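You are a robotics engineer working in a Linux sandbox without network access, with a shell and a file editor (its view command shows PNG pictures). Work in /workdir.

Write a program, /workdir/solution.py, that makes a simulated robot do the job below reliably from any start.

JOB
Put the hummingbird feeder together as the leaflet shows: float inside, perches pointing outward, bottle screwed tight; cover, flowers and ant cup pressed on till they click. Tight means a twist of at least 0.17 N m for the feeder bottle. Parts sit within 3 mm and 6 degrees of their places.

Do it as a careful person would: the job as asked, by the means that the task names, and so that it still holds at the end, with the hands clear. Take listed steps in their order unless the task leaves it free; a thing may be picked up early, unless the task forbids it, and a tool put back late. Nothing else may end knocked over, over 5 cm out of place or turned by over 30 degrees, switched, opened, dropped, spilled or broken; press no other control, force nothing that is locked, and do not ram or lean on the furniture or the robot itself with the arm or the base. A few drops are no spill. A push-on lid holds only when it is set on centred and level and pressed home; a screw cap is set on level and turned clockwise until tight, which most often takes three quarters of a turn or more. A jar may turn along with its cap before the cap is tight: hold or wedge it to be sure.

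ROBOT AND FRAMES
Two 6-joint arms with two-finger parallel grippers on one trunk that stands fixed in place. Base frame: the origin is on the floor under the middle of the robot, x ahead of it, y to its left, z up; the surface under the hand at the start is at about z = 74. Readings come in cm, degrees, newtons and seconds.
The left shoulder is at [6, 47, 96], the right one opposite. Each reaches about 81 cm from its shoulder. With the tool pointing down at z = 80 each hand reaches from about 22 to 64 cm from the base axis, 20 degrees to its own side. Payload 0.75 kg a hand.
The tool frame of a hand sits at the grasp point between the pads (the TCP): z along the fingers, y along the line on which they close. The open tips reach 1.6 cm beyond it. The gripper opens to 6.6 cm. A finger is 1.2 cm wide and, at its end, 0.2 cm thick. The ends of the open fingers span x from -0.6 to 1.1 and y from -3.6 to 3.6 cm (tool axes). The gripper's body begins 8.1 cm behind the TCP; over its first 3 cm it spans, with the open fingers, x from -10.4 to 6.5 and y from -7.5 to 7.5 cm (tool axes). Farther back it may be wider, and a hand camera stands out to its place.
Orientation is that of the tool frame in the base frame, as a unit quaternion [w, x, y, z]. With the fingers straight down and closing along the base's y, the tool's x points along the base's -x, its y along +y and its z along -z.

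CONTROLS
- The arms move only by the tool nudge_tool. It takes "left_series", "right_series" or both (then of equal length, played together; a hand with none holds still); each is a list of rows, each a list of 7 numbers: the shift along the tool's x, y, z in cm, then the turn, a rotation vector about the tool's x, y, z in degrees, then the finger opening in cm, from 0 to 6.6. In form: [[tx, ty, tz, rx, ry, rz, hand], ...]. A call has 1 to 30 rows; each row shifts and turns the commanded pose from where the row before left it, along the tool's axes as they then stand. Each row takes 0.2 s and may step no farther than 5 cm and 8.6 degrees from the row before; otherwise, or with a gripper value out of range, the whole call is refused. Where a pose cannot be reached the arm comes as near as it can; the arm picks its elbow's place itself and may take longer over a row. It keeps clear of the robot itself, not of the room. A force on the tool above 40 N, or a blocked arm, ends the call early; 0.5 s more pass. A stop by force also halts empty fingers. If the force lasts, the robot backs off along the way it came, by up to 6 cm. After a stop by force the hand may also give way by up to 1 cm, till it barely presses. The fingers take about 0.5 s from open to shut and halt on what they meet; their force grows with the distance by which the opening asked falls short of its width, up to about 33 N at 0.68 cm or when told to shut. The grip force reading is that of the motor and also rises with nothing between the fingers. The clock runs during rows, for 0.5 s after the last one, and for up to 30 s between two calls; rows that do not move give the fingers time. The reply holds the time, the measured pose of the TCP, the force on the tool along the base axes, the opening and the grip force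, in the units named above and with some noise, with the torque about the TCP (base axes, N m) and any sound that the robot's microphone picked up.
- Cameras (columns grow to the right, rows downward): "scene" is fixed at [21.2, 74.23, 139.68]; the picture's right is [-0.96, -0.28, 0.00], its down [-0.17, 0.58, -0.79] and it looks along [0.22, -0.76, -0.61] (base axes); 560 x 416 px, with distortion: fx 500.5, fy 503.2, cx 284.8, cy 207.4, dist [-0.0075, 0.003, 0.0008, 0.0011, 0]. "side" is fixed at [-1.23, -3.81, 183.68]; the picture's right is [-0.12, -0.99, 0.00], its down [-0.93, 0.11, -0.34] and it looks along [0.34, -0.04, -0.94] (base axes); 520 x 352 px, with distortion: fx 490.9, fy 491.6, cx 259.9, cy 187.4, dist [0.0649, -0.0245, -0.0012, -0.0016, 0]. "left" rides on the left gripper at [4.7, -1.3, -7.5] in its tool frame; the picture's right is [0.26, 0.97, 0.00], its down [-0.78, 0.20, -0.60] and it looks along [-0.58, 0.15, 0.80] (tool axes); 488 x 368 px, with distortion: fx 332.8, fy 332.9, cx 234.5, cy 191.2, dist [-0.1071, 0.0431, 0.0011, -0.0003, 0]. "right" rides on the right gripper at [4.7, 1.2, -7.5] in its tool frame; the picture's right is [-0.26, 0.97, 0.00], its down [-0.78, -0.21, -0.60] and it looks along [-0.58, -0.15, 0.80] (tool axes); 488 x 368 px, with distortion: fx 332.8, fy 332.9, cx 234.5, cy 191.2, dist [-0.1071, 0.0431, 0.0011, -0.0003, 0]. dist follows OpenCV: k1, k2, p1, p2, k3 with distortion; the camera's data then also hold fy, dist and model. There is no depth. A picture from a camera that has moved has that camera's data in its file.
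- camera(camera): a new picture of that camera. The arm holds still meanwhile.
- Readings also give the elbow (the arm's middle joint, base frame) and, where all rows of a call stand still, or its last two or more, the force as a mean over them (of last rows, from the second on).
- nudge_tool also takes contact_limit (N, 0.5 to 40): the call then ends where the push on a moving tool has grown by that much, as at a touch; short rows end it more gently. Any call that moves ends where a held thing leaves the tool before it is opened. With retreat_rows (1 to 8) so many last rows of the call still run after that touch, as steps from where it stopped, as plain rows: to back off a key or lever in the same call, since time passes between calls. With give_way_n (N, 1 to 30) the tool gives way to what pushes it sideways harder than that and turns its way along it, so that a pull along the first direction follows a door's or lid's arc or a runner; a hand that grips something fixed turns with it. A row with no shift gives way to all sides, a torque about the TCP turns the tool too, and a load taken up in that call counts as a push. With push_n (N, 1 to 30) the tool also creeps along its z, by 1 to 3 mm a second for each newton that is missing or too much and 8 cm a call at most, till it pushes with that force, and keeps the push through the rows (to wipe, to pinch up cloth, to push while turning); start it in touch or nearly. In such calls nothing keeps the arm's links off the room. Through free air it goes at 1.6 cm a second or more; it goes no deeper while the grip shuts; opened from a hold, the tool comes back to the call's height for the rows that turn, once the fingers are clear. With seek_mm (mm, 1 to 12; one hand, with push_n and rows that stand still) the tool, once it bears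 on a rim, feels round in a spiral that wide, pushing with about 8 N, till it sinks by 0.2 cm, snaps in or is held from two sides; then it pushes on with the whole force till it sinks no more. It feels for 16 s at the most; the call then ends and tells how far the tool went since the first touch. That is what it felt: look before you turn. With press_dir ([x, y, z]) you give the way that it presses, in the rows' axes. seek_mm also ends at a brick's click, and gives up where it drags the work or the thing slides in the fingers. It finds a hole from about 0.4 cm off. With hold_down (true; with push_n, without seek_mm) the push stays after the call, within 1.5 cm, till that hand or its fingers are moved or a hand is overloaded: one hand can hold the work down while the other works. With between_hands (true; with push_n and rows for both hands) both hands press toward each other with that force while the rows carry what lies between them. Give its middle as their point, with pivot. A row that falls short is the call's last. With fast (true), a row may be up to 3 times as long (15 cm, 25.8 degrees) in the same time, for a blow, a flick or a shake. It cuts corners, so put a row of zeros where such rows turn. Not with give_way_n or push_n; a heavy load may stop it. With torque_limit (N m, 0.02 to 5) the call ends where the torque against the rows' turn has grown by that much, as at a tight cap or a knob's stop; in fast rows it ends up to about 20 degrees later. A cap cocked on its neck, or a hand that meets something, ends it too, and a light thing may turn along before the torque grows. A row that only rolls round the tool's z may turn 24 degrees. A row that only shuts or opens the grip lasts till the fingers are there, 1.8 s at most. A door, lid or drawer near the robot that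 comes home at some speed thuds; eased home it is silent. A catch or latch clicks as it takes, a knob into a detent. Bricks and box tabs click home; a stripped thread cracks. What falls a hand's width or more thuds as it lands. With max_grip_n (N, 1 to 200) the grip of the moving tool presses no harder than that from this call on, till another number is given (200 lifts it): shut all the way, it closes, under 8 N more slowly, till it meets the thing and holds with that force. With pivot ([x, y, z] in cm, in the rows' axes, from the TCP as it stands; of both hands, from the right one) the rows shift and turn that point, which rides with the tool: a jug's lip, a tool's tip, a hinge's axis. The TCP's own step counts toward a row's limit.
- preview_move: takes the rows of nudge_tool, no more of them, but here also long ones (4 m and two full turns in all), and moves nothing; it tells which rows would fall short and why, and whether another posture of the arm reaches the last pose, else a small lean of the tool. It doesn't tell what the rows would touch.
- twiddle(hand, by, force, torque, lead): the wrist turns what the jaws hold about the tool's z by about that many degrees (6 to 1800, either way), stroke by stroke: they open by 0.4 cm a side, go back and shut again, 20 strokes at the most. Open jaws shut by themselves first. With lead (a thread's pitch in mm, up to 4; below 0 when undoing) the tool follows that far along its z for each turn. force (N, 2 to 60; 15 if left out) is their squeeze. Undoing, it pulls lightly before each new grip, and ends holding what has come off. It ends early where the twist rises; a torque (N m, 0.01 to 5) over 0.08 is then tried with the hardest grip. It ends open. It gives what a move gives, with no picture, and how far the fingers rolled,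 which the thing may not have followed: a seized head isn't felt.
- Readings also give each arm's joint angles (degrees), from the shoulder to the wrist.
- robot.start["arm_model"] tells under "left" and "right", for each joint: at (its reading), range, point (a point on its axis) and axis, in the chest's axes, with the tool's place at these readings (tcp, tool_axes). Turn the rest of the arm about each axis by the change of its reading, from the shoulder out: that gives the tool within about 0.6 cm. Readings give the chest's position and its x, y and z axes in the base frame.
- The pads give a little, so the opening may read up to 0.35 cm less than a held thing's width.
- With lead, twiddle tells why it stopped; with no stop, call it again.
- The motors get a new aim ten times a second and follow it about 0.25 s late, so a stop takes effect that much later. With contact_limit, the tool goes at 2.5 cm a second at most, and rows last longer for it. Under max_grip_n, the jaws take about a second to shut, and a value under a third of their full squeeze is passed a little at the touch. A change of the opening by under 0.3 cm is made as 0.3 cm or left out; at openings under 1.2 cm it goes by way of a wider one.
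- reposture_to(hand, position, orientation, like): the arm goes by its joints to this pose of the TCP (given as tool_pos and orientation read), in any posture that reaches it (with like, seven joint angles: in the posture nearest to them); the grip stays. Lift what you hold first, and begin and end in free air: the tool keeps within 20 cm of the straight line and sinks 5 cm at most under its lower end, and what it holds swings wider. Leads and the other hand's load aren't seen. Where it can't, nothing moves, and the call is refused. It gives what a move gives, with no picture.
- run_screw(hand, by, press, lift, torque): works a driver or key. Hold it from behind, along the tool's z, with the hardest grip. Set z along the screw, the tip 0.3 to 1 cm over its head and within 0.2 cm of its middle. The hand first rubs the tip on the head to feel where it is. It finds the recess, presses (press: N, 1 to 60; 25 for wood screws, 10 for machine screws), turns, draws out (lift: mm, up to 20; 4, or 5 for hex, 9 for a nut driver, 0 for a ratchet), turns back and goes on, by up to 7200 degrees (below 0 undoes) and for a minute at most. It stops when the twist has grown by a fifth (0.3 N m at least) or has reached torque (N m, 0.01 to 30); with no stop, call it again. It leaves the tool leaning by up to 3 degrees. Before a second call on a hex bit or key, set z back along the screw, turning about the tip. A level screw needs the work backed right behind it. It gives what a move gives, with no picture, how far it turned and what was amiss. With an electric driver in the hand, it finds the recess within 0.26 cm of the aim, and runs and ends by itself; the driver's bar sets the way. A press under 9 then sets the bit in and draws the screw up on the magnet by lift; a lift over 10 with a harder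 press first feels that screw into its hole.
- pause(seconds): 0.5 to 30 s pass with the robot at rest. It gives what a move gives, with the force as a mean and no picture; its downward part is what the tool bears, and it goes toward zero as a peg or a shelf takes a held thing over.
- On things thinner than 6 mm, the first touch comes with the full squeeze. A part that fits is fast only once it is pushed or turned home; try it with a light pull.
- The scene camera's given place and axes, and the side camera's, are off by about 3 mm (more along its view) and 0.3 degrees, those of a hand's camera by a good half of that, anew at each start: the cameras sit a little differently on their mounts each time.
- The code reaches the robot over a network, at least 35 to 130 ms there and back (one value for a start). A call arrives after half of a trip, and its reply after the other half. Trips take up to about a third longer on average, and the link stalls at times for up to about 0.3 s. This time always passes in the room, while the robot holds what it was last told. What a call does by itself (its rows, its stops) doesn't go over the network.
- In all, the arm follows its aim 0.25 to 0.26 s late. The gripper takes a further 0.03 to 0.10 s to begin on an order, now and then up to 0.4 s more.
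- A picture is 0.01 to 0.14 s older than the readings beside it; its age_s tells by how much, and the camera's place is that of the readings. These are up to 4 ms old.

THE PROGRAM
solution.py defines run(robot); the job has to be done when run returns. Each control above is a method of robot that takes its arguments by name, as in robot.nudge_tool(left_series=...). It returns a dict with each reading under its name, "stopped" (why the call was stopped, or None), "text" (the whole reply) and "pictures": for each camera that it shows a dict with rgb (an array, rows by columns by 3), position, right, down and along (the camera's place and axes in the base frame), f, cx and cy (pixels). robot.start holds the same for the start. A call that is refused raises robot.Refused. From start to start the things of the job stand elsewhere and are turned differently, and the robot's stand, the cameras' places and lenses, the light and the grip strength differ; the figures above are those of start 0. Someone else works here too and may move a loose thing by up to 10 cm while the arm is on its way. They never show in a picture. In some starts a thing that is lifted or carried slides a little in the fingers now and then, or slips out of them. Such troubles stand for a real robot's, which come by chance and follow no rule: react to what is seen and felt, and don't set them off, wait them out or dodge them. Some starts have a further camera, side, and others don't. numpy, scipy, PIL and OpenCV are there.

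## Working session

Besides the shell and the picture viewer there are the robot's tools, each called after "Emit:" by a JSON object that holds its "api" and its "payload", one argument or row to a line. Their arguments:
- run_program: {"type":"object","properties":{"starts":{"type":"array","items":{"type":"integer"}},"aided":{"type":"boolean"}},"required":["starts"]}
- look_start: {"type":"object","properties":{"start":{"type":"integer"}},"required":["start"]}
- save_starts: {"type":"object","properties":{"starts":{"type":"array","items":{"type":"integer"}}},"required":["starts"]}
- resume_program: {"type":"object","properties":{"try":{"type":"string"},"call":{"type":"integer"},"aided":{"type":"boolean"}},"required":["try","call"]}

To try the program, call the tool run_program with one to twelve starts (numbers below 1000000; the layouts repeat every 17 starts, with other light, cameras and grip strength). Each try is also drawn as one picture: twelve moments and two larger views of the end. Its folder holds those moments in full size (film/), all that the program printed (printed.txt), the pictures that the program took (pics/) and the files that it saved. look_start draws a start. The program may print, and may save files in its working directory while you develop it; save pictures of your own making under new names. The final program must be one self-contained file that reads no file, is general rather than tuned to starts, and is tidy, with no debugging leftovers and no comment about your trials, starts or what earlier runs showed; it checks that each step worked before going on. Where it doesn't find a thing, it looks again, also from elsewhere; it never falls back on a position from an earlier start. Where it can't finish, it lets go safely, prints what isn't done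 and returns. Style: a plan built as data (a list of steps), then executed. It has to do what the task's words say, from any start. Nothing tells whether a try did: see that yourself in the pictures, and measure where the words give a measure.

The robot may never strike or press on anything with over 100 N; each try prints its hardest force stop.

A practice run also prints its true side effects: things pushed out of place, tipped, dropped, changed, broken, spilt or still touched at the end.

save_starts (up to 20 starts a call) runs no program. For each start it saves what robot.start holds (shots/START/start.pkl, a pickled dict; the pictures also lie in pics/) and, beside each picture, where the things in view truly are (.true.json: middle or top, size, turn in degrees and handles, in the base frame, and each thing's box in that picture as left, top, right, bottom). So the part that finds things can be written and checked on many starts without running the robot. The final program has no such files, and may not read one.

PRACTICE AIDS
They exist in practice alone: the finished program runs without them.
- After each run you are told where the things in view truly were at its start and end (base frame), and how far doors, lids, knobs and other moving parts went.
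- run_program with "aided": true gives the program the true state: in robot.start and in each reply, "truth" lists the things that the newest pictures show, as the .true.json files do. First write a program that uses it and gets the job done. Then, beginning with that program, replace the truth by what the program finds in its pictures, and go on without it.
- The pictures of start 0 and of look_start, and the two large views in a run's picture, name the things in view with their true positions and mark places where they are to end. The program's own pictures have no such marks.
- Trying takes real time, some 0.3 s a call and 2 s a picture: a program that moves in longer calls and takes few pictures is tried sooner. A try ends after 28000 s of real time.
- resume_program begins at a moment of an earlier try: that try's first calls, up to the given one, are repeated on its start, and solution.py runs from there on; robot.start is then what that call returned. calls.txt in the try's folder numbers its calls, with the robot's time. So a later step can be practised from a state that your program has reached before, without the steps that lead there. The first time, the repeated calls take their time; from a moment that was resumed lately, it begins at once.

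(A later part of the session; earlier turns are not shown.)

```bash
cd /workdir; cat src/00_geometry.py src/10_parts.py src/20_arm.py
```

```text
"""Assembles the hummingbird feeder with two arms and their hand cameras.

Lengths are in cm, angles in degrees; poses are 4 x 4 matrices in the base frame.
"""
import itertools
from dataclasses import dataclass, field
from functools import cache

import cv2
import numpy as np
from scipy.spatial.transform import Rotation

X, Y, Z = np.eye(3)
TABLE = 74.0
OPEN = 6.6


class Trouble(Exception):
    """A move or a step did not work out."""


# ---------------------------------------------------------------- geometry

def norm(v):
    return np.linalg.norm(v, axis=-1)


def unit(v):
    return v / (norm(v)[..., None] + 1e-12)


def angle_between(a, b):
    return np.degrees(np.arccos(np.clip((unit(a) * unit(b)).sum(-1), -1, 1)))


def rot(vector):
    """The poses that turn by these rotation vectors."""
    vector = np.asarray(vector, float)
    poses = np.tile(np.eye(4), vector.shape[:-1] + (1, 1))
    turned = Rotation.from_rotvec(np.radians(vector).reshape(-1, 3)).as_matrix()
    poses[..., :3, :3] = turned.reshape(vector.shape + (3,))
    return poses


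def rotvec(poses):
    turned = Rotation.from_matrix(poses[..., :3, :3].reshape(-1, 3, 3))
    return np.degrees(turned.as_rotvec()).reshape(poses.shape[:-2] + (3,))


def turn(axis, angle):
    return rot(np.multiply.outer(angle, axis))


def shift(vector):
    vector = np.asarray(vector, float)
    poses = np.tile(np.eye(4), vector.shape[:-1] + (1, 1))
    poses[..., :3, 3] = vector
    return poses


def pose_from(axes, position):
    pose = shift(position)
    pose[:3, :3] = Rotation.from_matrix(np.transpose(axes)).as_matrix()
    return pose


def origin(pose):
    return pose[..., :3, 3]


def axis_of(pose):
    return pose[..., :3, 2]


def inv(pose):
    return np.linalg.inv(pose)


def apply(pose, points):
    return points @ np.swapaxes(pose[..., :3, :3], -1, -2) + pose[..., None, :3, 3]


def twisted(pose, twist):
    """The pose shifted by twist[:3] and turned about its origin by twist[3:]."""
    return shift(origin(pose) + twist[..., :3]) @ rot(twist[..., 3:]) @ shift(-origin(pose)) @ pose


def twist_to(pose, goal):
    return np.concatenate([origin(goal) - origin(pose), rotvec(goal @ inv(pose))], -1)


def aligned(pose, have, want):
    """The pose turned about its origin by the least turn that brings one direction to another."""
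    return twisted(pose, np.r_[0, 0, 0, unit(np.cross(have, want)) * angle_between(have, want)])


def grid(*axes):
    return np.array(list(itertools.product(*axes)), float)


def box(xs, ys, zs):
    return grid(xs, ys, zs)


def lathe(*profile, sides=32):
    """Corner points of a round solid with this profile of (radius, height)."""
    around = np.linspace(0, 2 * np.pi, sides, endpoint=False)
    return np.vstack([np.c_[r * np.cos(around), r * np.sin(around), np.full(sides, z)] for r, z in profile])


def about_z(count):
    return turn(Z, np.arange(count) * 360 / count)


def around(solid, count):
    return list(apply(about_z(count), solid))


FACES = np.vstack([unit(lathe((1, -1), (1, 0), (1, 1), sides=16)), Z, -Z])


class Shape:
    """A union of convex solids, each given by its corner points."""

    def __init__(self, solids):
        self.solids = solids
        self.points = np.vstack(solids)
        self.support = np.array([(solid @ FACES.T).max(0) for solid in solids])
        self.low, self.high = self.points.min(0), self.points.max(0)
        self.centre = (self.low + self.high) / 2
        self.radius = norm(self.points - self.centre).max()

    def distance(self, points):
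        """Signed distance of the points; beyond a few cm only a lower bound."""
        distance = np.maximum(points - self.high, self.low - points).max(-1)
        near = distance < 5
        heights = points[near] @ FACES.T
        distance[near] = np.min([(heights - support).max(-1) for support in self.support], 0)
        return distance
# ---------------------------------------------------------------- the parts

@dataclass(eq=False)
class Grip:
    """A place to pinch a part: the fingers close through `centre` along one of the `axes`.

    Their tips reach `depth` past it, from any side in steps of `step` degrees.
    """
    centre: tuple
    axes: list
    width: float
    depth: float
    cost: float = 0.0
    step: float = 7.5

    @property
    def gap(self):
        return min(self.width + 1.3, OPEN)


@dataclass(eq=False)
class Kind:
    """What a kind of thing looks like, how it can lie and how it can be held.

    `rests` are the turns in which it lies on a table; `drops` pairs the turns in which it
    may be let go with those in which it then comes to rest.
    """
    name: str
    colour: str
    solids: list
    count: int = 1
    symmetry: int = 0
    patches: dict = field(default_factory=dict)
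    rests: list = field(default_factory=lambda: [np.eye(4)])
    drops: list = field(default_factory=lambda: [(np.eye(4), np.eye(4))])
    grips: list = field(default_factory=list)
    bulk: list = None

    def __post_init__(self):
        self.looks = Shape(self.solids)
        self.bulk = Shape(self.bulk or self.solids)


ANY_WAY = list(about_z(24)[:12, :3, 1])
LUGS = around(box((5.7, 8.4), (-0.89, 0.89), (0, 1.8)), 4)

BASE = Kind(
    'base', 'red', [lathe((5.96, 0), (5.99, 2.6), sides=64)] + LUGS, symmetry=4,
    patches={'dark': around(box((7.07, 7.94), (-0.435, 0.435), [1.8]), 4)},
    bulk=[lathe((5.9, 0), (5.9, 0.3)), lathe((0.2, 0), (0.2, 2.6))] + LUGS
    + around(box((5.6, 5.98), (-1.15, 1.15), (0, 2.6)), 16))

FLOAT = Kind(
    'float', 'white', [lathe((1.9, 0), (2.1, 0.2), (2.1, 0.33)), lathe((0.74, 0.3), (0.74, 1.8))],
    patches={'dark': [lathe((0.4, 1.76), sides=24)]},
    grips=[Grip((0, 0, 1.3), ANY_WAY, 1.45, 0.55)])

COVER = Kind(
    'cover', 'red', [lathe((6.2, 0.75), (6.2, 1.07), sides=64), lathe((1.95, 0.7), (1.95, 3.0)),
                     lathe((5.55, 0), (5.55, 0.7), sides=64)], symmetry=4,
    patches={'dark': around(lathe((0.414, 1.07), sides=24) + 4.3 * X, 4)},
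    grips=[Grip((0, 0, 2.3), ANY_WAY, 3.9, 0.7)])

FLOWER_DOWN = turn(Y, 68) @ turn(Z, 36)
FLOWER = Kind(
    'flower', 'yellow', [lathe((0.72, 0.92), (0.72, 2.4), sides=16), lathe((0.34, 0), (0.39, 0.1), (0.39, 1), sides=16)]
    + around(lathe((0.58, 2.12), (0.58, 2.47), sides=16) + 0.725 * X, 5), count=4, symmetry=5,
    patches={'dark': [lathe((0.19, 2.5), sides=16)]},
    rests=[np.eye(4), FLOWER_DOWN, turn(Y, 180)],
    drops=[(np.eye(4), np.eye(4)), (FLOWER_DOWN, FLOWER_DOWN), (turn(Y, 30) @ FLOWER_DOWN, FLOWER_DOWN)],
    grips=[Grip((0, 0, 2.3), list(about_z(10)[:5, :3, 0]), 2.48, 0.6),
           Grip((0, 0, 2.3), list(about_z(10)[:5, :3, 1]), 2.54, 0.6, cost=0.5)])

NOSE_DOWN, NOSE_UP, ON_SIDE = turn(Y, 38), turn(Y, -90), turn(Y, -17) @ turn(X, [90, -90])
PERCH = Kind(
    'perch', 'green', [box((-0.65, 0.65), (-0.65, 0.65), (-0.77, 0.77)), box((-0.36, 0.36), (-0.36, 0.36), (-2.29, 0)),
                       apply(shift(0.31 * Z) @ turn(Y, 90), lathe((0.2, 0), (0.2, 3.33), sides=8)),
                       apply(shift([3.33, 0, 0.31]) @ turn(X, 90), lathe((0.2, -1.5), (0.2, 1.5), sides=8))],
    count=4, symmetry=1,
    rests=[NOSE_DOWN, turn(X, 180), NOSE_UP, *ON_SIDE],
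    drops=[(turn(Y, pitch), NOSE_DOWN) for pitch in (38, 10, -14, 60)]
    + [(turn(Y, 25) @ turn(X, roll), NOSE_DOWN) for roll in (-25, 25)]
    + [(turn(Y, pitch), NOSE_UP) for pitch in (-90, -112)],
    grips=[Grip((0, 0, 0), [Y], 1.3, 0.5, step=5),
           Grip((1.85, 0, 0.31), list(turn(X, np.arange(0, 180, 18))[:, :3, 1]), 0.4, 0.45, cost=3, step=15)])

BOTTLE = Kind(
    'bottle', 'pink', [lathe((1.27, 2.25), (2.25, 3.3), (2.58, 3.8), (2.58, 10.9), (2.35, 11.3), (1.55, 11.7))],
    patches={'red': [lathe((1.56, 11.5), (1.56, 11.72)), lathe((0.49, 11.7), (0.49, 12.68), sides=16)],
             'white': [lathe((1.27, 0), (1.27, 2.25))]},
    bulk=[lathe((1.4, 2.25), (2.6, 3.6), (2.6, 11.2), (1.55, 11.8)), lathe((1.27, 0), (1.27, 2.3)),
          lathe((0.46, 11.7), (0.46, 12.7))],
    rests=[np.eye(4), turn(Y, 90)], drops=[(turn(Y, 90), turn(Y, 90))],
    grips=[Grip((0, 0, height), ANY_WAY, 5.2, 0.9) for height in (7.0, 8.5, 10.0)])

CUP = Kind(
    'ant cup', 'red', [lathe((2.3, 0), (2.3, 1.86))],
    bulk=[lathe((2.3, 0), (2.3, 1.86)), lathe((0.9, 0), (0.9, 3.8))],
    grips=[Grip((0, 0, 1.1), ANY_WAY, 4.6, 0.6)])


def covered_base(seat):
    """The base with the cover pressed on in this pose, as one kind of thing."""
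    def seated(solids):
        return [apply(seat, solid) for solid in solids]

    return Kind('feeder', 'red', BASE.solids + seated(COVER.solids[:2]), symmetry=4,
                patches={'dark': BASE.patches['dark'] + seated(COVER.patches['dark'] + [lathe((1.35, 3.0))])},
                grips=[Grip(apply(seat, np.array(grip.centre))[0], grip.axes, grip.width, grip.depth) for grip in COVER.grips])


PARTS = [BASE, COVER, BOTTLE, CUP, FLOWER, PERCH, FLOAT]

BLOCKS = [Kind('block', 'tan', [box((-length / 2, length / 2), (-width / 2, width / 2), (0, height))], symmetry=2)
          for length, width, height in ((20, 7, 1.8), (16, 4, 1.6), (7, 7, 1.8))]


class Thing:
    """A thing in the room. Its place is kept relative to what holds it: a hand, a part, or nothing."""

    def __init__(self, kind, pose):
        self.kind, self.holder, self.place, self.lost = kind, None, pose, False

    @property
    def pose(self):
        return self.place if self.holder is None else self.holder.pose @ self.place

    @pose.setter
    def pose(self, pose):
        self.place = pose if self.holder is None else inv(self.holder.pose) @ pose

    @property
    def centre(self):
        return apply(self.pose, self.kind.looks.centre)[0]

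    def give_to(self, holder):
        pose, self.holder = self.pose, holder
        self.pose = pose

    def is_on(self, other):
        return self is other or self.holder is other or isinstance(self.holder, Thing) and self.holder.is_on(other)

    def distance(self, points):
        return self.kind.bulk.distance(apply(inv(self.pose), points))


def fixture(name, xs, ys, zs, pose=np.eye(4)):
    return Thing(Kind(name, None, [box(xs, ys, zs)]), pose)
# ---------------------------------------------------------------- the arms

LINKS = [(Z, (0, 0, 0)), (Y, (6, 0, 30)), (Y, (0, 0, 30)), (Z, (0, 0, 0)), (Y, (0, 0, 0)), (Z, (0, 0, 20))]
JOINT_LOW = np.array([-120, -70, 22, -165, 14, -168])
JOINT_HIGH = np.array([120, 66, 160, 165, 120, 168])
DOWN = turn(Y, 180)
PAD = np.array([0.28, 0, 1.55])
STIFFNESS = np.array([5, 4.9, 18, 5, 10, 5])
JERKY = np.array([False, False, True, True, False, True])
CALIBRATION_SPREAD = np.repeat([2.5, 2.5, 0.15, 0.2, 0.05], 3)


def finger(gap, side, z):
    """Cross-section of a finger at this z of the tool."""
    root = np.clip((PAD[2] - z) / 6.05, 0, 1)
    across = gap / 2 + np.array([0.25 * root, 0.25 + 2.45 * root])
    return grid(np.linspace(-0.3 - 0.75 * root, 0.87 + 1.25 * root, 3), side * across, [z])


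HAND_BODY = np.vstack([
    grid((-3.5, -1, 1.5), np.linspace(-7.5, 7.5, 7), (-10.8, -8.1)),
    grid((3.8, 6.5), (-2.5, 0, 2.5), (-10, -6.5)),
    grid((-10.4, -8.2, -6), (-2.4, 2.4), (-11, -8.5)),
    grid((-13.5, -10, -6), (-2.4, 2.4), (-16, -11.3)),
    grid((-4, 0, 4), (-4, 4), (-23, -20, -17, -14))])


@cache
def finger_points(gap):
    levels = (1.6, 1.2, 0.75, 0.25, -0.3, -1, -2, -3.2, -4.5, -6.2)
    return np.vstack([finger(gap, side, z) for side in (-1, 1) for z in levels])


class Arm:
    """One arm with its hand camera.

    Joint angles are always those that the motors read. `error` holds what separates them from the
    truth: six joint offsets, the camera's shift and turn on its mount, and a shift of the shoulder.
    """

    def __init__(self, robot, hand):
        self.robot, self.hand = robot, hand
        self.side = 1 if hand == 'left' else -1
        self.shoulder = np.array([6, 47 * self.side, 96.0])
        self.mount = pose_from(np.array([[0.256 * self.side, 0.9666, 0], [-0.776, 0.205 * self.side, -0.5965],
                                         [-0.5765, 0.1525 * self.side, 0.8026]]), [4.7, -1.25 * self.side, -7.57])
        lens = robot.start['pictures'][hand]
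        self.lens = np.array([[lens['f'], 0, lens['cx']], [0, lens['fy'], lens['cy']], [0, 0, 1]])
        self.picture_size = np.array(lens['rgb'].shape[1::-1])
        self.cast = np.ones(3, np.float32)
        self.error, self.strained, self.tip = np.zeros(15), np.zeros(6), PAD
        self.snapped = False
        self.read(robot.start)
        self.opening = min(self.gap, OPEN)
        self.aim = self.q - np.mean(self.play(self.q), 0)

    # kinematics

    def chain(self, q):
        """The nominal frames of the six joints and of the tool."""
        frames = [shift(self.shoulder)]
        for (axis, link), angle in zip(LINKS, np.moveaxis(q, -1, 0)):
            frames.append(frames[-1] @ turn(axis, angle) @ shift(link))
        return frames

    def angles(self, pose):
        """The nominal joint angles for a pose of the tool; NaN where it is out of reach."""
        wrist = origin(pose) - 20 * axis_of(pose) - self.shoulder
        upper, bend, span = np.hypot(6, 30), np.arctan2(6, 30), norm(wrist)
        with np.errstate(invalid='ignore'):
            lean = np.arctan2(norm(wrist[..., :2]), wrist[..., 2]) - np.arccos((36 + span ** 2) / (2 * upper * span))
            elbow = np.pi - np.arccos((upper ** 2 + 900 - span ** 2) / (60 * upper))
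        arm = np.degrees([np.arctan2(wrist[..., 1], wrist[..., 0]), lean - bend, elbow + bend])
        hand = turn(Y, -np.nan_to_num(arm[1] + arm[2])) @ turn(Z, -arm[0]) @ pose
        rest = np.degrees([np.arctan2(hand[..., 1, 2], hand[..., 0, 2]), np.arccos(np.clip(hand[..., 2, 2], -1, 1)),
                           np.arctan2(hand[..., 2, 1], -hand[..., 2, 0])])
        return np.moveaxis(np.concatenate([arm, rest]), 0, -1)

    def tool(self, q):
        return shift(self.error[12:]) @ self.chain(q + self.error[:6])[-1]

    def solve(self, pose):
        """The readings at which the tool truly has this pose; NaN where it is out of reach."""
        q = self.angles(shift(-self.error[12:]) @ pose) - self.error[:6]
        return np.where(((q > JOINT_LOW) & (q < JOINT_HIGH)).all(-1)[..., None], q, np.nan)

    @property
    def pose(self):
        return self.tool(self.q)

    @property
    def eye(self):
        """The camera's pose in the tool's frame."""
        return self.mount @ shift(self.error[6:9]) @ rot(self.error[9:12])

    def error_effects(self, q, point):
        """How each entry of `error` shifts and turns a point that rides with the camera."""
        frames = self.chain(q + self.error[:6])
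        camera = frames[-1] @ self.eye
        hinges = [(frame[:3, :3] @ axis, origin(frame)) for frame, (axis, _) in zip(frames, LINKS)]
        hinges += [(axis, origin(camera)) for axis in camera[:3, :3].T]
        turns = [np.r_[np.radians(np.cross(axis, point - at)), axis] for axis, at in hinges]
        shifts = [np.r_[axis, 0, 0, 0] for axis in (*camera[:3, :3].T, X, Y, Z)]
        return np.array(turns[:6] + shifts[:3] + turns[6:] + shifts[3:]).T

    # motion

    @staticmethod
    def play(q):
        """How far each joint rests from its aim after rising and after falling: sag and friction."""
        reach = 30.6 * np.sin(np.radians(q[1] + 11.3)) + 30 * np.sin(np.radians(q[1] + q[2])) - 26
        return (np.array([-0.09, 0.25 + 0.01 * reach, 0.0, -0.13, -0.14, -0.1]),
                np.array([0.09, 1.0 + 0.043 * reach, 0.7, 0.13, 0.14, 0.1]))

    def read(self, reply):
        w, x, y, z = reply[self.hand + '_orientation']
        tool = pose_from(Rotation.from_quat([x, y, z, w]).as_matrix().T, reply[self.hand + '_tool_pos'])
        self.q = self.angles(tool)
        self.gap = reply[self.hand + '_finger_gap']
        self.force, self.torque = (np.array(reply[self.hand + name]) for name in ('_force', '_ft_torque'))
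        self.reply = reply

    def send(self, rows, **options):
        """Plays rows of six numbers with the present finger opening."""
        series = [[float(value) for value in (*row, self.opening)] for row in rows]
        self.read(self.robot.nudge_tool(**{self.hand + '_series': series}, **options))
        self.aim = np.clip(self.aim, *(self.q + self.strained - self.play(self.q)[::-1]))
        self.snapped |= 'snap' in str(self.reply.get('heard'))
        return self.reply

    def insist(self, rows):
        """Plays rows that have to run to their end."""
        reply = self.send(rows)
        if reply['stopped'] or any('out of reach' in key for key in reply):
            self.aim = self.q - np.mean(self.play(self.q), 0)
            raise Trouble(f"the {self.hand} arm was stopped: {reply['stopped'] or 'out of reach'}")

    def follow(self, path, stride=4.0):
        """Moves through the postures of a path, aiming past each by the play of the joints."""
        aims, at, heading = [self.aim], self.q, np.zeros(6)
        for q in path:
            moving = np.abs(q - at) > 0.03
            heading, at = np.where(moving, np.sign(q - at), heading), np.where(moving, q, at)
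            last, aim = aims[-1], np.where(moving, q - np.where(heading > 0, *self.play(q)), aims[-1])
            poses = self.chain(np.linspace(last, aim, 9))[-1]
            travel = 8 * twist_to(poses[:-1], poses[1:])
            count = max(norm(travel[:, :3]).max() / stride, norm(travel[:, 3:]).max() / 8, np.abs(aim - last).max() / 9)
            aims += list(np.linspace(last, aim, int(count) + 2)[1:])
        poses = self.chain(np.array(aims))[-1]
        steps = inv(poses[:-1]) @ poses[1:]
        rows = np.c_[origin(steps), rotvec(steps)]
        self.strained = np.zeros(6)
        for first in range(0, len(rows), 30):
            self.aim = aims[min(first + 30, len(rows))]
            self.insist(rows[first:first + 30])
        self.aim = np.where(heading != 0, self.q - np.where(heading > 0, *self.play(self.q)), self.aim)

    def line(self, start, goal, step=1.0):
        """Postures along the straight way of the tool between two poses."""
        travel = twist_to(start, goal)
        count = int(max(norm(travel[:3]) / step, norm(travel[3:]) / 4)) + 1
        return self.solve(twisted(start, np.outer(np.arange(1, count + 1) / count, travel)))

    def slide(self, goal, step=1.0):
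        path = self.line(self.pose, goal, step)
        if np.isnan(path).any():
            raise Trouble(f'the {self.hand} arm cannot reach that far')
        self.follow(path)

    def finely(self, goal):
        """A posture for a goal close by that spares the joints which move in jerks."""
        q = self.solve(goal)
        if np.isnan(q).any():
            raise Trouble(f'the {self.hand} arm cannot reach that far')
        posture = np.where(JERKY & (np.abs(q - self.q) < 0.5), self.q, q)
        for joints, axes in (([0, 1, 4], [0, 1, 2]), ([0, 4], [0, 1])):
            tip = apply(self.tool(posture), self.tip)[0]
            slopes, miss = self.error_effects(posture, tip)[np.ix_(axes, joints)], (apply(goal, self.tip)[0] - tip)[axes]
            posture[joints] += slopes.T @ np.linalg.solve(slopes @ slopes.T + 0.004 * np.eye(len(axes)), miss)
            if not -0.5 < posture[1] - self.q[1] < 0.05:
                break
            posture[1] = self.q[1]
        return posture

    def miss(self, goal):
        return apply(goal, self.tip)[0] - apply(self.pose, self.tip)[0]

    def settle(self, goal, tolerance):
        """Corrects the place of the tip sideways, by the readings, and lowers it if it is too high."""
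        for _ in range(5):
            miss = self.miss(goal)
            if norm(miss[:2]) < tolerance and miss[2] > -0.15:
                return
            self.follow([self.finely(shift(-max(miss[2], 0) * Z) @ goal)])

    def lean(self, goal, force):
        """Aims at a pose close by in such a way that the tool presses down with this force if it is held there.

        Only the loaded joints are aimed further; a plain aim beyond the pose would tilt the wrist.
        """
        q = self.finely(goal)
        rising, falling = self.play(q)
        play = np.where(np.abs(q - self.q) < 0.03, np.clip(q - self.aim + self.strained, rising, falling),
                        np.where(q > self.q, rising, falling))
        play[1] = rising[1]
        self.strained = -force * self.error_effects(q, origin(goal))[2, :6] * np.degrees(0.01) / STIFFNESS
        aim = q - play + self.strained
        poses = self.chain(np.linspace(self.aim, aim, 3))[-1]
        steps = inv(poses[:-1]) @ poses[1:]
        self.insist(np.c_[origin(steps), rotvec(steps)])
        self.aim = aim

    def grip(self, opening):
        self.opening = float(np.clip(opening, 0, OPEN))
        self.send(np.zeros((1, 6)))
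```

```bash
cd /workdir; cat src/30_vision.py src/35_recognition.py
```

```text
# ---------------------------------------------------------------- pictures

CONTRAST = {'red': (1, -0.6, -0.4), 'pink': (1, -0.6, -0.4), 'green': (-0.8, 0.7, -0.2), 'yellow': (0.5, 0.5, -1),
            'tan': (1, 0, -1), 'white': (1 / 3, 1 / 3, 1 / 3), 'dark': (-1 / 3, -1 / 3, -1 / 3)}
RESTING = np.array([1.5, 1.5, 0.03, 0.2, 0.2, 15])
KNOWN = np.array([1.5, 1.5, 0.08, 1, 1, 15])
LOOSE = np.array([1.5, 1.5, 1.5, 8, 8, 15])
LEVEL = np.array([0.4, 0.4, 0.08, 0.15, 0.15, 2])
SEATED = np.array([0.06, 0.06, 0.06, 1, 1, 2])
HELD = np.array([0.15, 0.1, 0.1, 1.5, 3, 3])


def has_colour(pixels, colour):
    red, green, blue = np.moveaxis(pixels, -1, 0)
    level = np.maximum(np.maximum(red, green), blue) + 12
    warm, cool = (red - green) / level, (green - blue) / level
    if colour == 'red':
        return (warm > 0.3) & (cool < 0.15)
    if colour == 'pink':
        return (warm > 0.06) & (cool < 0.06) | (level > 250)
    if colour == 'green':
        return (cool - warm > 0.2) & (warm < -0.08) & (cool > 0.03)
    if colour == 'yellow':
        return (warm > 0) & (warm < 0.42) & (cool > 0.36)
    if colour == 'tan':
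        return (warm > 0) & (warm + cool > 0.2) & (cool > 0.1) & (cool < 0.42)
    return (np.abs(warm) < 0.13) & (np.abs(cool) < 0.13) & (np.abs(warm + cool) < 0.22)


def sample(image, spots):
    spots = spots.astype(np.float32)
    return cv2.remap(image, spots[..., 0], spots[..., 1], cv2.INTER_LINEAR, borderMode=cv2.BORDER_REPLICATE)


def project(lens, points):
    """Pixels of points given in the camera's frame."""
    return points[..., :2] / np.maximum(points[..., 2:], 0.5) * lens[[0, 1], [0, 1]] + lens[:2, 2]


def silhouette(lens, size, pose, solids):
    """The pixels covered by solids that have this pose in the camera's frame."""
    mask = np.zeros(size[::-1], np.uint8)
    for solid in solids:
        corners = np.clip(project(lens, apply(pose, solid)), -4000, 4000)
        cv2.fillConvexPoly(mask, cv2.convexHull(np.int32(np.round(corners * 16))), 1, shift=4)
    return mask


def grown(mask, pixels):
    return cv2.dilate(mask, cv2.getStructuringElement(cv2.MORPH_ELLIPSE, (2 * pixels + 1,) * 2))


def finger_mask(arm, gap):
    fingers = [np.vstack([finger(gap, side, z) for z in (PAD[2], -4.5, -6.2)]) for side in (-1, 1)]
    bumps = [box((0, 2.6), side * (gap / 2 + np.array([0, 2.2])), (-6.2, -4.4)) for side in (-1, 1)]
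    return grown(silhouette(arm.lens, arm.picture_size, inv(arm.eye), fingers + bumps), 5)


class View:
    """A picture of a hand camera, freed of distortion and colour cast."""

    def __init__(self, arm, data):
        self.arm, self.lens, self.size = arm, arm.lens, arm.picture_size
        camera = pose_from([data['right'], data['down'], data['along']], data['position'])
        self.q = arm.angles(camera @ inv(arm.mount))
        maps = cv2.initUndistortRectifyMap(self.lens, np.array(data['dist'], float), None, self.lens,
                                           tuple(map(int, self.size)), cv2.CV_32FC1)
        self.image = cv2.remap(cv2.GaussianBlur(data['rgb'] / arm.cast, (0, 0), 0.6), *maps, cv2.INTER_LINEAR)
        self.masks, self.blocked = {}, finger_mask(arm, arm.gap)
        self.blocked[:3] = self.blocked[-3:] = self.blocked[:, :3] = self.blocked[:, -3:] = 1

    @property
    def camera(self):
        return self.arm.tool(self.q) @ self.arm.eye

    def pixels(self, points):
        return project(self.lens, apply(inv(self.camera), points))

    def on_level(self, pixels, height):
        """Where the rays through these pixels meet a level plane."""
        camera = self.camera
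        rays = np.concatenate([pixels, np.ones_like(pixels[..., :1])], -1) @ inv(self.lens).T @ camera[:3, :3].T
        return origin(camera) + rays * ((height - camera[2, 3]) / np.minimum(rays[..., 2], -1e-3))[..., None]

    def coloured(self, colour):
        """The pixels of a colour; white is grey that is clearly brighter than the table round it."""
        if colour not in self.masks:
            mask = has_colour(self.image, colour)
            if colour == 'white':
                light = self.image.mean(2)
                table = np.where(mask & (self.blocked == 0), light, np.nan)[::4, ::4]
                table = np.uint8(np.nan_to_num(table, nan=np.nanmedian(np.r_[table.ravel(), 60])).clip(0, 255))
                span = int(np.clip(1.1 * self.lens[0, 0] / (self.camera[2, 3] - TABLE), 8, 60))
                mask &= light > 1.25 * cv2.resize(cv2.medianBlur(table, 2 * span + 1), light.shape[::-1])
            self.masks[colour] = cv2.morphologyEx(np.uint8(mask), cv2.MORPH_OPEN, np.ones((3, 3), np.uint8))
        return self.masks[colour]

    def covered(self, pose, solids):
        return silhouette(self.lens, self.size, inv(self.camera) @ pose, solids)

    def hiding(self, things, margin=3):
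        """The pixels taken up by the fingers and these things."""
        mask = np.zeros_like(self.blocked)
        for thing in things:
            mask |= self.covered(thing.pose, thing.kind.bulk.solids)
        return grown(mask, margin) | self.blocked

    def outline(self, pose, solids):
        """Points along the outline of the solids, in the camera's frame, with their outward normals in the picture."""
        pose, points, normals = inv(self.camera) @ pose, [], []
        for solid in solids:
            corners = apply(pose, solid)
            pixels = project(self.lens, corners)
            order = cv2.convexHull(pixels.astype(np.float32), returnPoints=False).ravel()
            order = np.r_[order, order[0]]
            sides = np.diff(pixels[order], axis=0)
            lengths = np.r_[0, np.cumsum(norm(sides))]
            marks = np.arange(1, lengths[-1], max(2.5, lengths[-1] / 400))
            points.append(np.transpose([np.interp(marks, lengths, values) for values in corners[order].T]))
            normals.append(unit(sides[:, ::-1] * [1, -1])[np.searchsorted(lengths, marks) - 1])
        points, normals = np.vstack(points), np.vstack(normals)
        if not len(points):
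            return points, normals
        beyond = (project(self.lens, points) + 2 * normals)[:, None]
        keep = sample(silhouette(self.lens, self.size, pose, solids), beyond)[:, 0] == 0
        return points[keep], normals[keep]

    def edges(self, pixels, normals, colour, reach):
        """How far outward from each pixel the colour ends, and whether such an edge is there."""
        steps = np.arange(-reach - 3, reach + 3.1, 0.5)
        strip = sample(self.image, pixels[:, None] + normals[:, None] * steps[:, None])
        level = strip @ np.float32(CONTRAST[colour])
        drop = level[:, 4:-8] - level[:, 8:-4]
        if colour == 'dark':
            drop *= level[:, 2:-10] > 0.65 * level[:, 10:-2]
        elif colour != 'white':
            inside = has_colour(strip, colour)
            drop *= (inside[:, 2:-10] | inside[:, 4:-8]) & ~(inside[:, 10:-2] & inside[:, 12:])
        steps = steps[6:-6]
        best = np.clip((drop * np.exp(-0.5 * (steps / reach) ** 2)).argmax(1), 1, len(steps) - 2)
        rows = np.arange(len(best))
        before, at, after = (np.abs(level[rows, best + k + 5] - level[rows, best + k + 7]) for k in (-1, 0, 1))
        fine = np.clip(0.5 * (before - after) / np.minimum(before - 2 * at + after, -1e-6), -1.5, 1.5)
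        return steps[best] + 0.5 * fine, drop[rows, best] > 3

    def misfit(self, kind, pose, hidden, reach):
        """The picture's edges against a model: how they move with its pose, their offsets and which were found."""
        camera, result = self.camera, [np.zeros((0, 8))]
        for colour, solids in ((kind.colour, kind.solids), *kind.patches.items()):
            points, normals = self.outline(pose, solids)
            if not len(points) or colour == 'dark' and axis_of(pose) @ unit(origin(camera) - origin(pose)) < 0.3:
                continue
            pixels = project(self.lens, points)
            offsets, found = self.edges(pixels, normals, colour, reach)
            free = sample(hidden, np.stack([pixels, pixels + normals * (offsets * found)[:, None]], 1)).max(1) == 0
            slope = np.c_[normals, -(normals * points[:, :2]).sum(1) / points[:, 2]] * self.lens[0, 0] / points[:, 2:]
            slope = slope @ camera[:3, :3].T
            lever = np.radians(np.cross(apply(camera, points) - origin(pose), slope))
            result.append(np.c_[slope, lever, offsets, found][free])
        return np.vstack(result)


@dataclass
class Match:
    """A fitted pose, how firmly the edges fix it, and the share and number of edge points that agree."""
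    pose: np.ndarray
    firmness: np.ndarray
    share: float
    points: int
    score: float = 0.0


def fit(sights, kind, pose, spread, reaches=(8, 5, 3, 2, 2), axes=np.eye(3)):
    """Fits a model to the edges in (view, hidden pixels) pairs; `spread` tells how far it may stray."""
    start, both = pose, np.kron(np.eye(2), axes)
    prior = both @ np.diag(1 / np.square(spread)) @ both.T
    for reach in reaches:
        rows = np.vstack([view.misfit(kind, pose, hidden, reach) for view, hidden in sights])
        slopes, offsets, found, step = rows[:, :6], rows[:, 6], rows[:, 7], np.zeros(6)
        for _ in range(4):
            weights = found / (1 + ((offsets - slopes @ step) / max(reach / 3, 0.6)) ** 2) / max(reach / 3, 1) ** 2
            firmness = (slopes.T * weights) @ slopes
            step = np.linalg.solve(firmness + prior, (slopes.T * weights) @ offsets - prior @ twist_to(start, pose))
        pose = twisted(pose, step)
    agree = int((found * (np.abs(offsets - slopes @ step) < 1.2)).sum())
    return Match(pose, firmness, agree / max(len(rows), 1), agree)


def remove_cast(arm, views):
    """Balances a camera's colours so that the table in front of the robot is grey."""
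    spots = grid(np.arange(32, 48), np.arange(-40, 50), [TABLE])[:, None]
    pixels = np.vstack([sample(view.image, view.pixels(spots))[sample(view.blocked, view.pixels(spots)) == 0]
                        for view in views]) + 1
    cast = np.median(pixels / pixels.mean(1, keepdims=True), axis=0)
    arm.cast = arm.cast * cast
    for view in views:
        view.image /= cast
# ---------------------------------------------------------------- recognition

ANY_TURN = shift(np.zeros((900, 3)))
ANY_TURN[:, :3, :3] = Rotation.random(900, random_state=1).as_matrix()


def filled(mask):
    contours, _ = cv2.findContours(mask, cv2.RETR_EXTERNAL, cv2.CHAIN_APPROX_SIMPLE)
    return cv2.drawContours(mask.copy(), contours, -1, 1, cv2.FILLED)


def blobs(view, colour, hidden):
    """Connected patches of a colour, as masks."""
    mask = view.coloured(colour) & (1 - hidden)
    count, labels = cv2.connectedComponents(grown(mask, 4 if colour == 'green' else 1))
    areas = np.bincount(labels[mask > 0], minlength=count)
    return [filled(mask & (labels == label)) for label in np.flatnonzero(areas > 40)]


def middle(mask):
    moments = cv2.moments(mask)
    return np.array([moments['m10'], moments['m01']]) / max(moments['m00'], 1e-9)


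def overlap(a, b, hidden):
    return np.count_nonzero(a & b & (1 - hidden)) / max(np.count_nonzero((a | b) & (1 - hidden)), 1)


def on_table(kind, poses):
    """The poses raised or lowered till the part touches the table."""
    return shift(np.multiply.outer(TABLE - apply(poses, kind.bulk.points)[..., 2].min(-1), Z)) @ poses


def levelled(pose):
    """The pose turned the shortest way till its axis is upright."""
    return aligned(pose, axis_of(pose), Z)


def spun_like(kind, pose, before):
    """Of the poses that look the same, the one most like an earlier one; a round part lies with its y level."""
    spins = pose @ about_z(kind.symmetry or 720)
    if not kind.symmetry and abs(pose[2, 2]) < 0.8:
        return spins[spins[:, 2, 0].argmin()]
    return spins[norm(twist_to(spins, before)[:, 3:]).argmin()]


def resting_turns(kind):
    """The ways in which a part can lie on the table, in steps of yaw."""
    turns = []
    for rest in kind.rests:
        level = abs(rest[2, 2]) > 0.99
        span = 360 if not level else 360 / kind.symmetry if kind.symmetry and kind is not COVER else 1
        turns.append(turn(Z, np.arange(0, span, 15)) @ rest)
    return np.concatenate(turns)


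def guesses(view, kind, blob, hidden, turns):
    """The few poses on the table, out of these turns, whose silhouettes lie best over the blob."""
    centre, eye = middle(blob), inv(view.camera)
    turns = on_table(kind, turns)
    centres = apply(turns, kind.looks.centre)[:, 0]
    distance = norm(view.on_level(centre, centres[0, 2]) - origin(view.camera))
    zoom = 24 * distance / (kind.looks.radius * view.lens[0, 0])
    window = np.c_[zoom * np.eye(2), 40 - zoom * centre]
    lens, size = window @ view.lens, np.array([80, 80])
    blob = cv2.warpAffine(blob, window, (80, 80))
    hidden = cv2.warpAffine(hidden, window, (80, 80), borderValue=1)
    aims = np.tile(centre, (len(turns), 1))
    for _ in range(3):
        poses = shift(view.on_level(aims, centres[:, 2]) - centres) @ turns
        shapes = [silhouette(lens, size, eye @ pose, kind.solids) & (1 - hidden) for pose in poses]
        aims += [(middle(blob) - middle(shape)) / zoom * shape.any() for shape in shapes]
    scores = np.array([overlap(shape, blob, hidden) for shape in shapes])
    return [poses[index] for index in np.argsort(-scores)[:3 + len(turns) // 150]
            if scores[index] > max(0.3, scores.max() - 0.12)]


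def spun_to_holes(view, kind, pose):
    """The pose turned about its axis so that the part's holes lie on dark spots."""
    poses = pose @ turn(Z, np.arange(-45, 45))
    spots = view.pixels(apply(poses, np.mean(kind.patches['dark'], axis=1)))
    brightness = sample(view.image, spots).sum(-1)
    brightness = np.minimum(brightness / (np.median(brightness, axis=0) + 1), 1.1)
    return poses[np.where(sample(view.blocked, spots) == 0, brightness, 1).sum(1).argmin()]


def in_sight(view, kind, pose, hidden):
    """The share of a part's outline that is not hidden."""
    points, _ = view.outline(pose, kind.solids)
    return np.mean(sample(hidden, project(view.lens, points)[:, None]) == 0) if len(points) else 0.0


def refine(sights, kind, pose, spread):
    """Fits a part from a rough pose, and scores the result from 0 to 1 by its edges and its colour."""
    view = sights[-1][0]
    reach = int(np.clip(0.2 * kind.looks.radius * view.lens[0, 0] / norm(origin(pose) - origin(view.camera)), 3, 18))
    match = fit(sights, kind, pose, spread, (reach, reach // 2 + 1, reach // 3 + 2, 3, 2))
    if kind is COVER:
        match = fit(sights, kind, spun_to_holes(view, kind, match.pose), spread, (3, 2))
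    shapes = [view.covered(match.pose, kind.solids) for view, _ in sights]
    colours = [filled(view.coloured(kind.colour) & grown(shape, reach)) for (view, _), shape in zip(sights, shapes)]
    match.score = (match.share + overlap(np.vstack(shapes), np.vstack(colours), np.vstack([s[1] for s in sights]))) / 2
    match.score -= 0.03 * (match.pose[2, 2] < 0.5 and kind is not BOTTLE)
    return match


def best_of(matches):
    return max(matches, key=lambda match: match.score, default=Match(None, None, 0, 0))


def candidates(view, kind, hidden, allowed):
    """The blobs that are of the size of this kind of part and lie where `allowed` says."""
    found = []
    for blob in blobs(view, kind.colour, hidden):
        spot = view.on_level(middle(blob), TABLE + kind.looks.centre[2])
        size = np.sqrt(blob.sum() / np.pi) * norm(spot - origin(view.camera)) / view.lens[0, 0] / kind.looks.radius
        if 0.15 < size < 1.35 and allowed(spot):
            found.append(blob)
    return found


def recognise(sights, kind, blob, spread=RESTING, turns=None):
    """The best match of a part to a blob of the last of the sights."""
    view, hidden = sights[-1]
    poses = guesses(view, kind, blob, hidden, resting_turns(kind) if turns is None else turns)
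    return best_of(refine(sights, kind, pose, spread) for pose in poses)


# ---------------------------------------------------------------- the table seen from above

CELL = 0.4
MAP = grid(np.arange(12, 92, CELL), np.arange(-84, 84, CELL), [TABLE]).reshape(200, 420, 3)


def from_above(views, height, measure):
    """The mean of a measure of the pictures, laid out on a level plane over the table."""
    total = count = 0
    for view in views:
        pixels = view.pixels(MAP + height * Z)
        seen = sample(view.blocked, pixels) == 0
        total, count = total + seen * measure(sample(view.image, pixels)), count + seen
    return np.float32(total / np.maximum(count, 1))


def step_along(image, axis):
    return np.roll(image, -2, axis) - np.roll(image, 2, axis)


def find_table(views):
    """The lowest and the highest x and y of the table top, which is greyer than all round it."""
    def warmth(image):
        return (image[..., 0] - image[..., 2]) / (image.max(2) + 12)

    xs, ys = MAP[:, 0, 0], MAP[0, :, 1]
    tint = from_above(views, 0, warmth)
    ahead = np.clip(step_along(tint, 0), -0.1, 0.1)[:, np.abs(ys) < 60].mean(1)
    aside = np.median(np.clip(step_along(tint, 1), -0.3, 0.3)[(xs > 30) & (xs < 66)], 0)
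    near = np.where((xs > 16) & (xs < 42), ahead, 0)
    far, right, left = ahead * ((xs > 58) & (xs < 90)), aside * (np.abs(ys + 58) < 24), aside * (np.abs(ys - 58) < 24)
    return (np.array([xs[near.argmin()] if near.min() < -0.05 else 18, ys[right.argmin()] if right.min() < -0.05 else -80]),
            np.array([xs[far.argmax()] if far.max() > 0.02 else 90, ys[left.argmax()] if left.max() > 0.05 else 80]))


def find_leaflet(views, wall):
    """The leaflet's board, found by the step to white along its lower edge."""
    steps = from_above(views, 0.2, lambda image: np.clip(step_along(np.log(image.min(2) + 10), 0), -0.2, 0.5))
    steps[(MAP[..., 0] < 42) | (MAP[..., 0] > wall - 5)] = 0
    best, along = (-np.inf,), np.arange(-62, 63)
    for yaw in range(-24, 25):
        line = np.zeros((61, 125), np.float32)
        cells = np.int32(np.round(np.outer(along, turn(Z, yaw)[:2, 1]))) + [30, 62]
        line[cells[:, 0], cells[:, 1]] = np.where(np.abs(along) * CELL < 21, 1, -1)
        score = cv2.filter2D(steps, -1, line, borderType=cv2.BORDER_CONSTANT)
        best = max(best, (score.max(), yaw, score.argmax()))
    foot = shift(MAP.reshape(-1, 3)[best[2]]) @ turn(Z, best[1])
    return fixture('leaflet', (-0.3, 2), (-21.7, 21.7), (0, 31), foot @ turn(Y, 29.7))


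def find_blocks(views, parts, allowed):
    """The wooden blocks on the table, on which parts may lie."""
    tan = np.uint8(from_above(views, 1.7, lambda image: has_colour(image, 'tan')) > 0.55)
    tan = cv2.morphologyEx(cv2.morphologyEx(tan, cv2.MORPH_OPEN, np.ones((3, 3))), cv2.MORPH_CLOSE, np.ones((7, 7)))
    blocks = []
    for contour in cv2.findContours(tan, cv2.RETR_EXTERNAL, cv2.CHAIN_APPROX_SIMPLE)[0]:
        centre, size, yaw = cv2.minAreaRect(np.float32(MAP[contour[:, 0, 1], contour[:, 0, 0], :2]))
        if min(size) > 2.5 and 5 < max(size) < 25 and allowed(np.array([*centre, TABLE])):
            pose = shift([*centre, TABLE]) @ turn(Z, yaw + 90 * (size[1] > size[0]))
            sights = [(view, view.hiding(parts)) for view in views if in_sight(view, BLOCKS[2], pose, view.blocked) > 0.2]
            tries = [(kind, pose @ shift(along * X)) for kind in BLOCKS[:2] for along in (-1.5, 0, 1.5)]
            if max(size) < 12:
                tries = [(BLOCKS[2], shift(ahead * X) @ pose @ turn(Z, yaw)) for ahead in (0, 2.5) for yaw in (0, 30, 60)]
            fits = [(kind, refine(sights, kind, start, RESTING)) for kind, start in tries if sights]
            kind, match = max(fits, key=lambda entry: entry[1].score, default=(None, best_of([])))
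            if match.score > 0.45:
                blocks.append(Thing(kind, match.pose))
    return blocks
```

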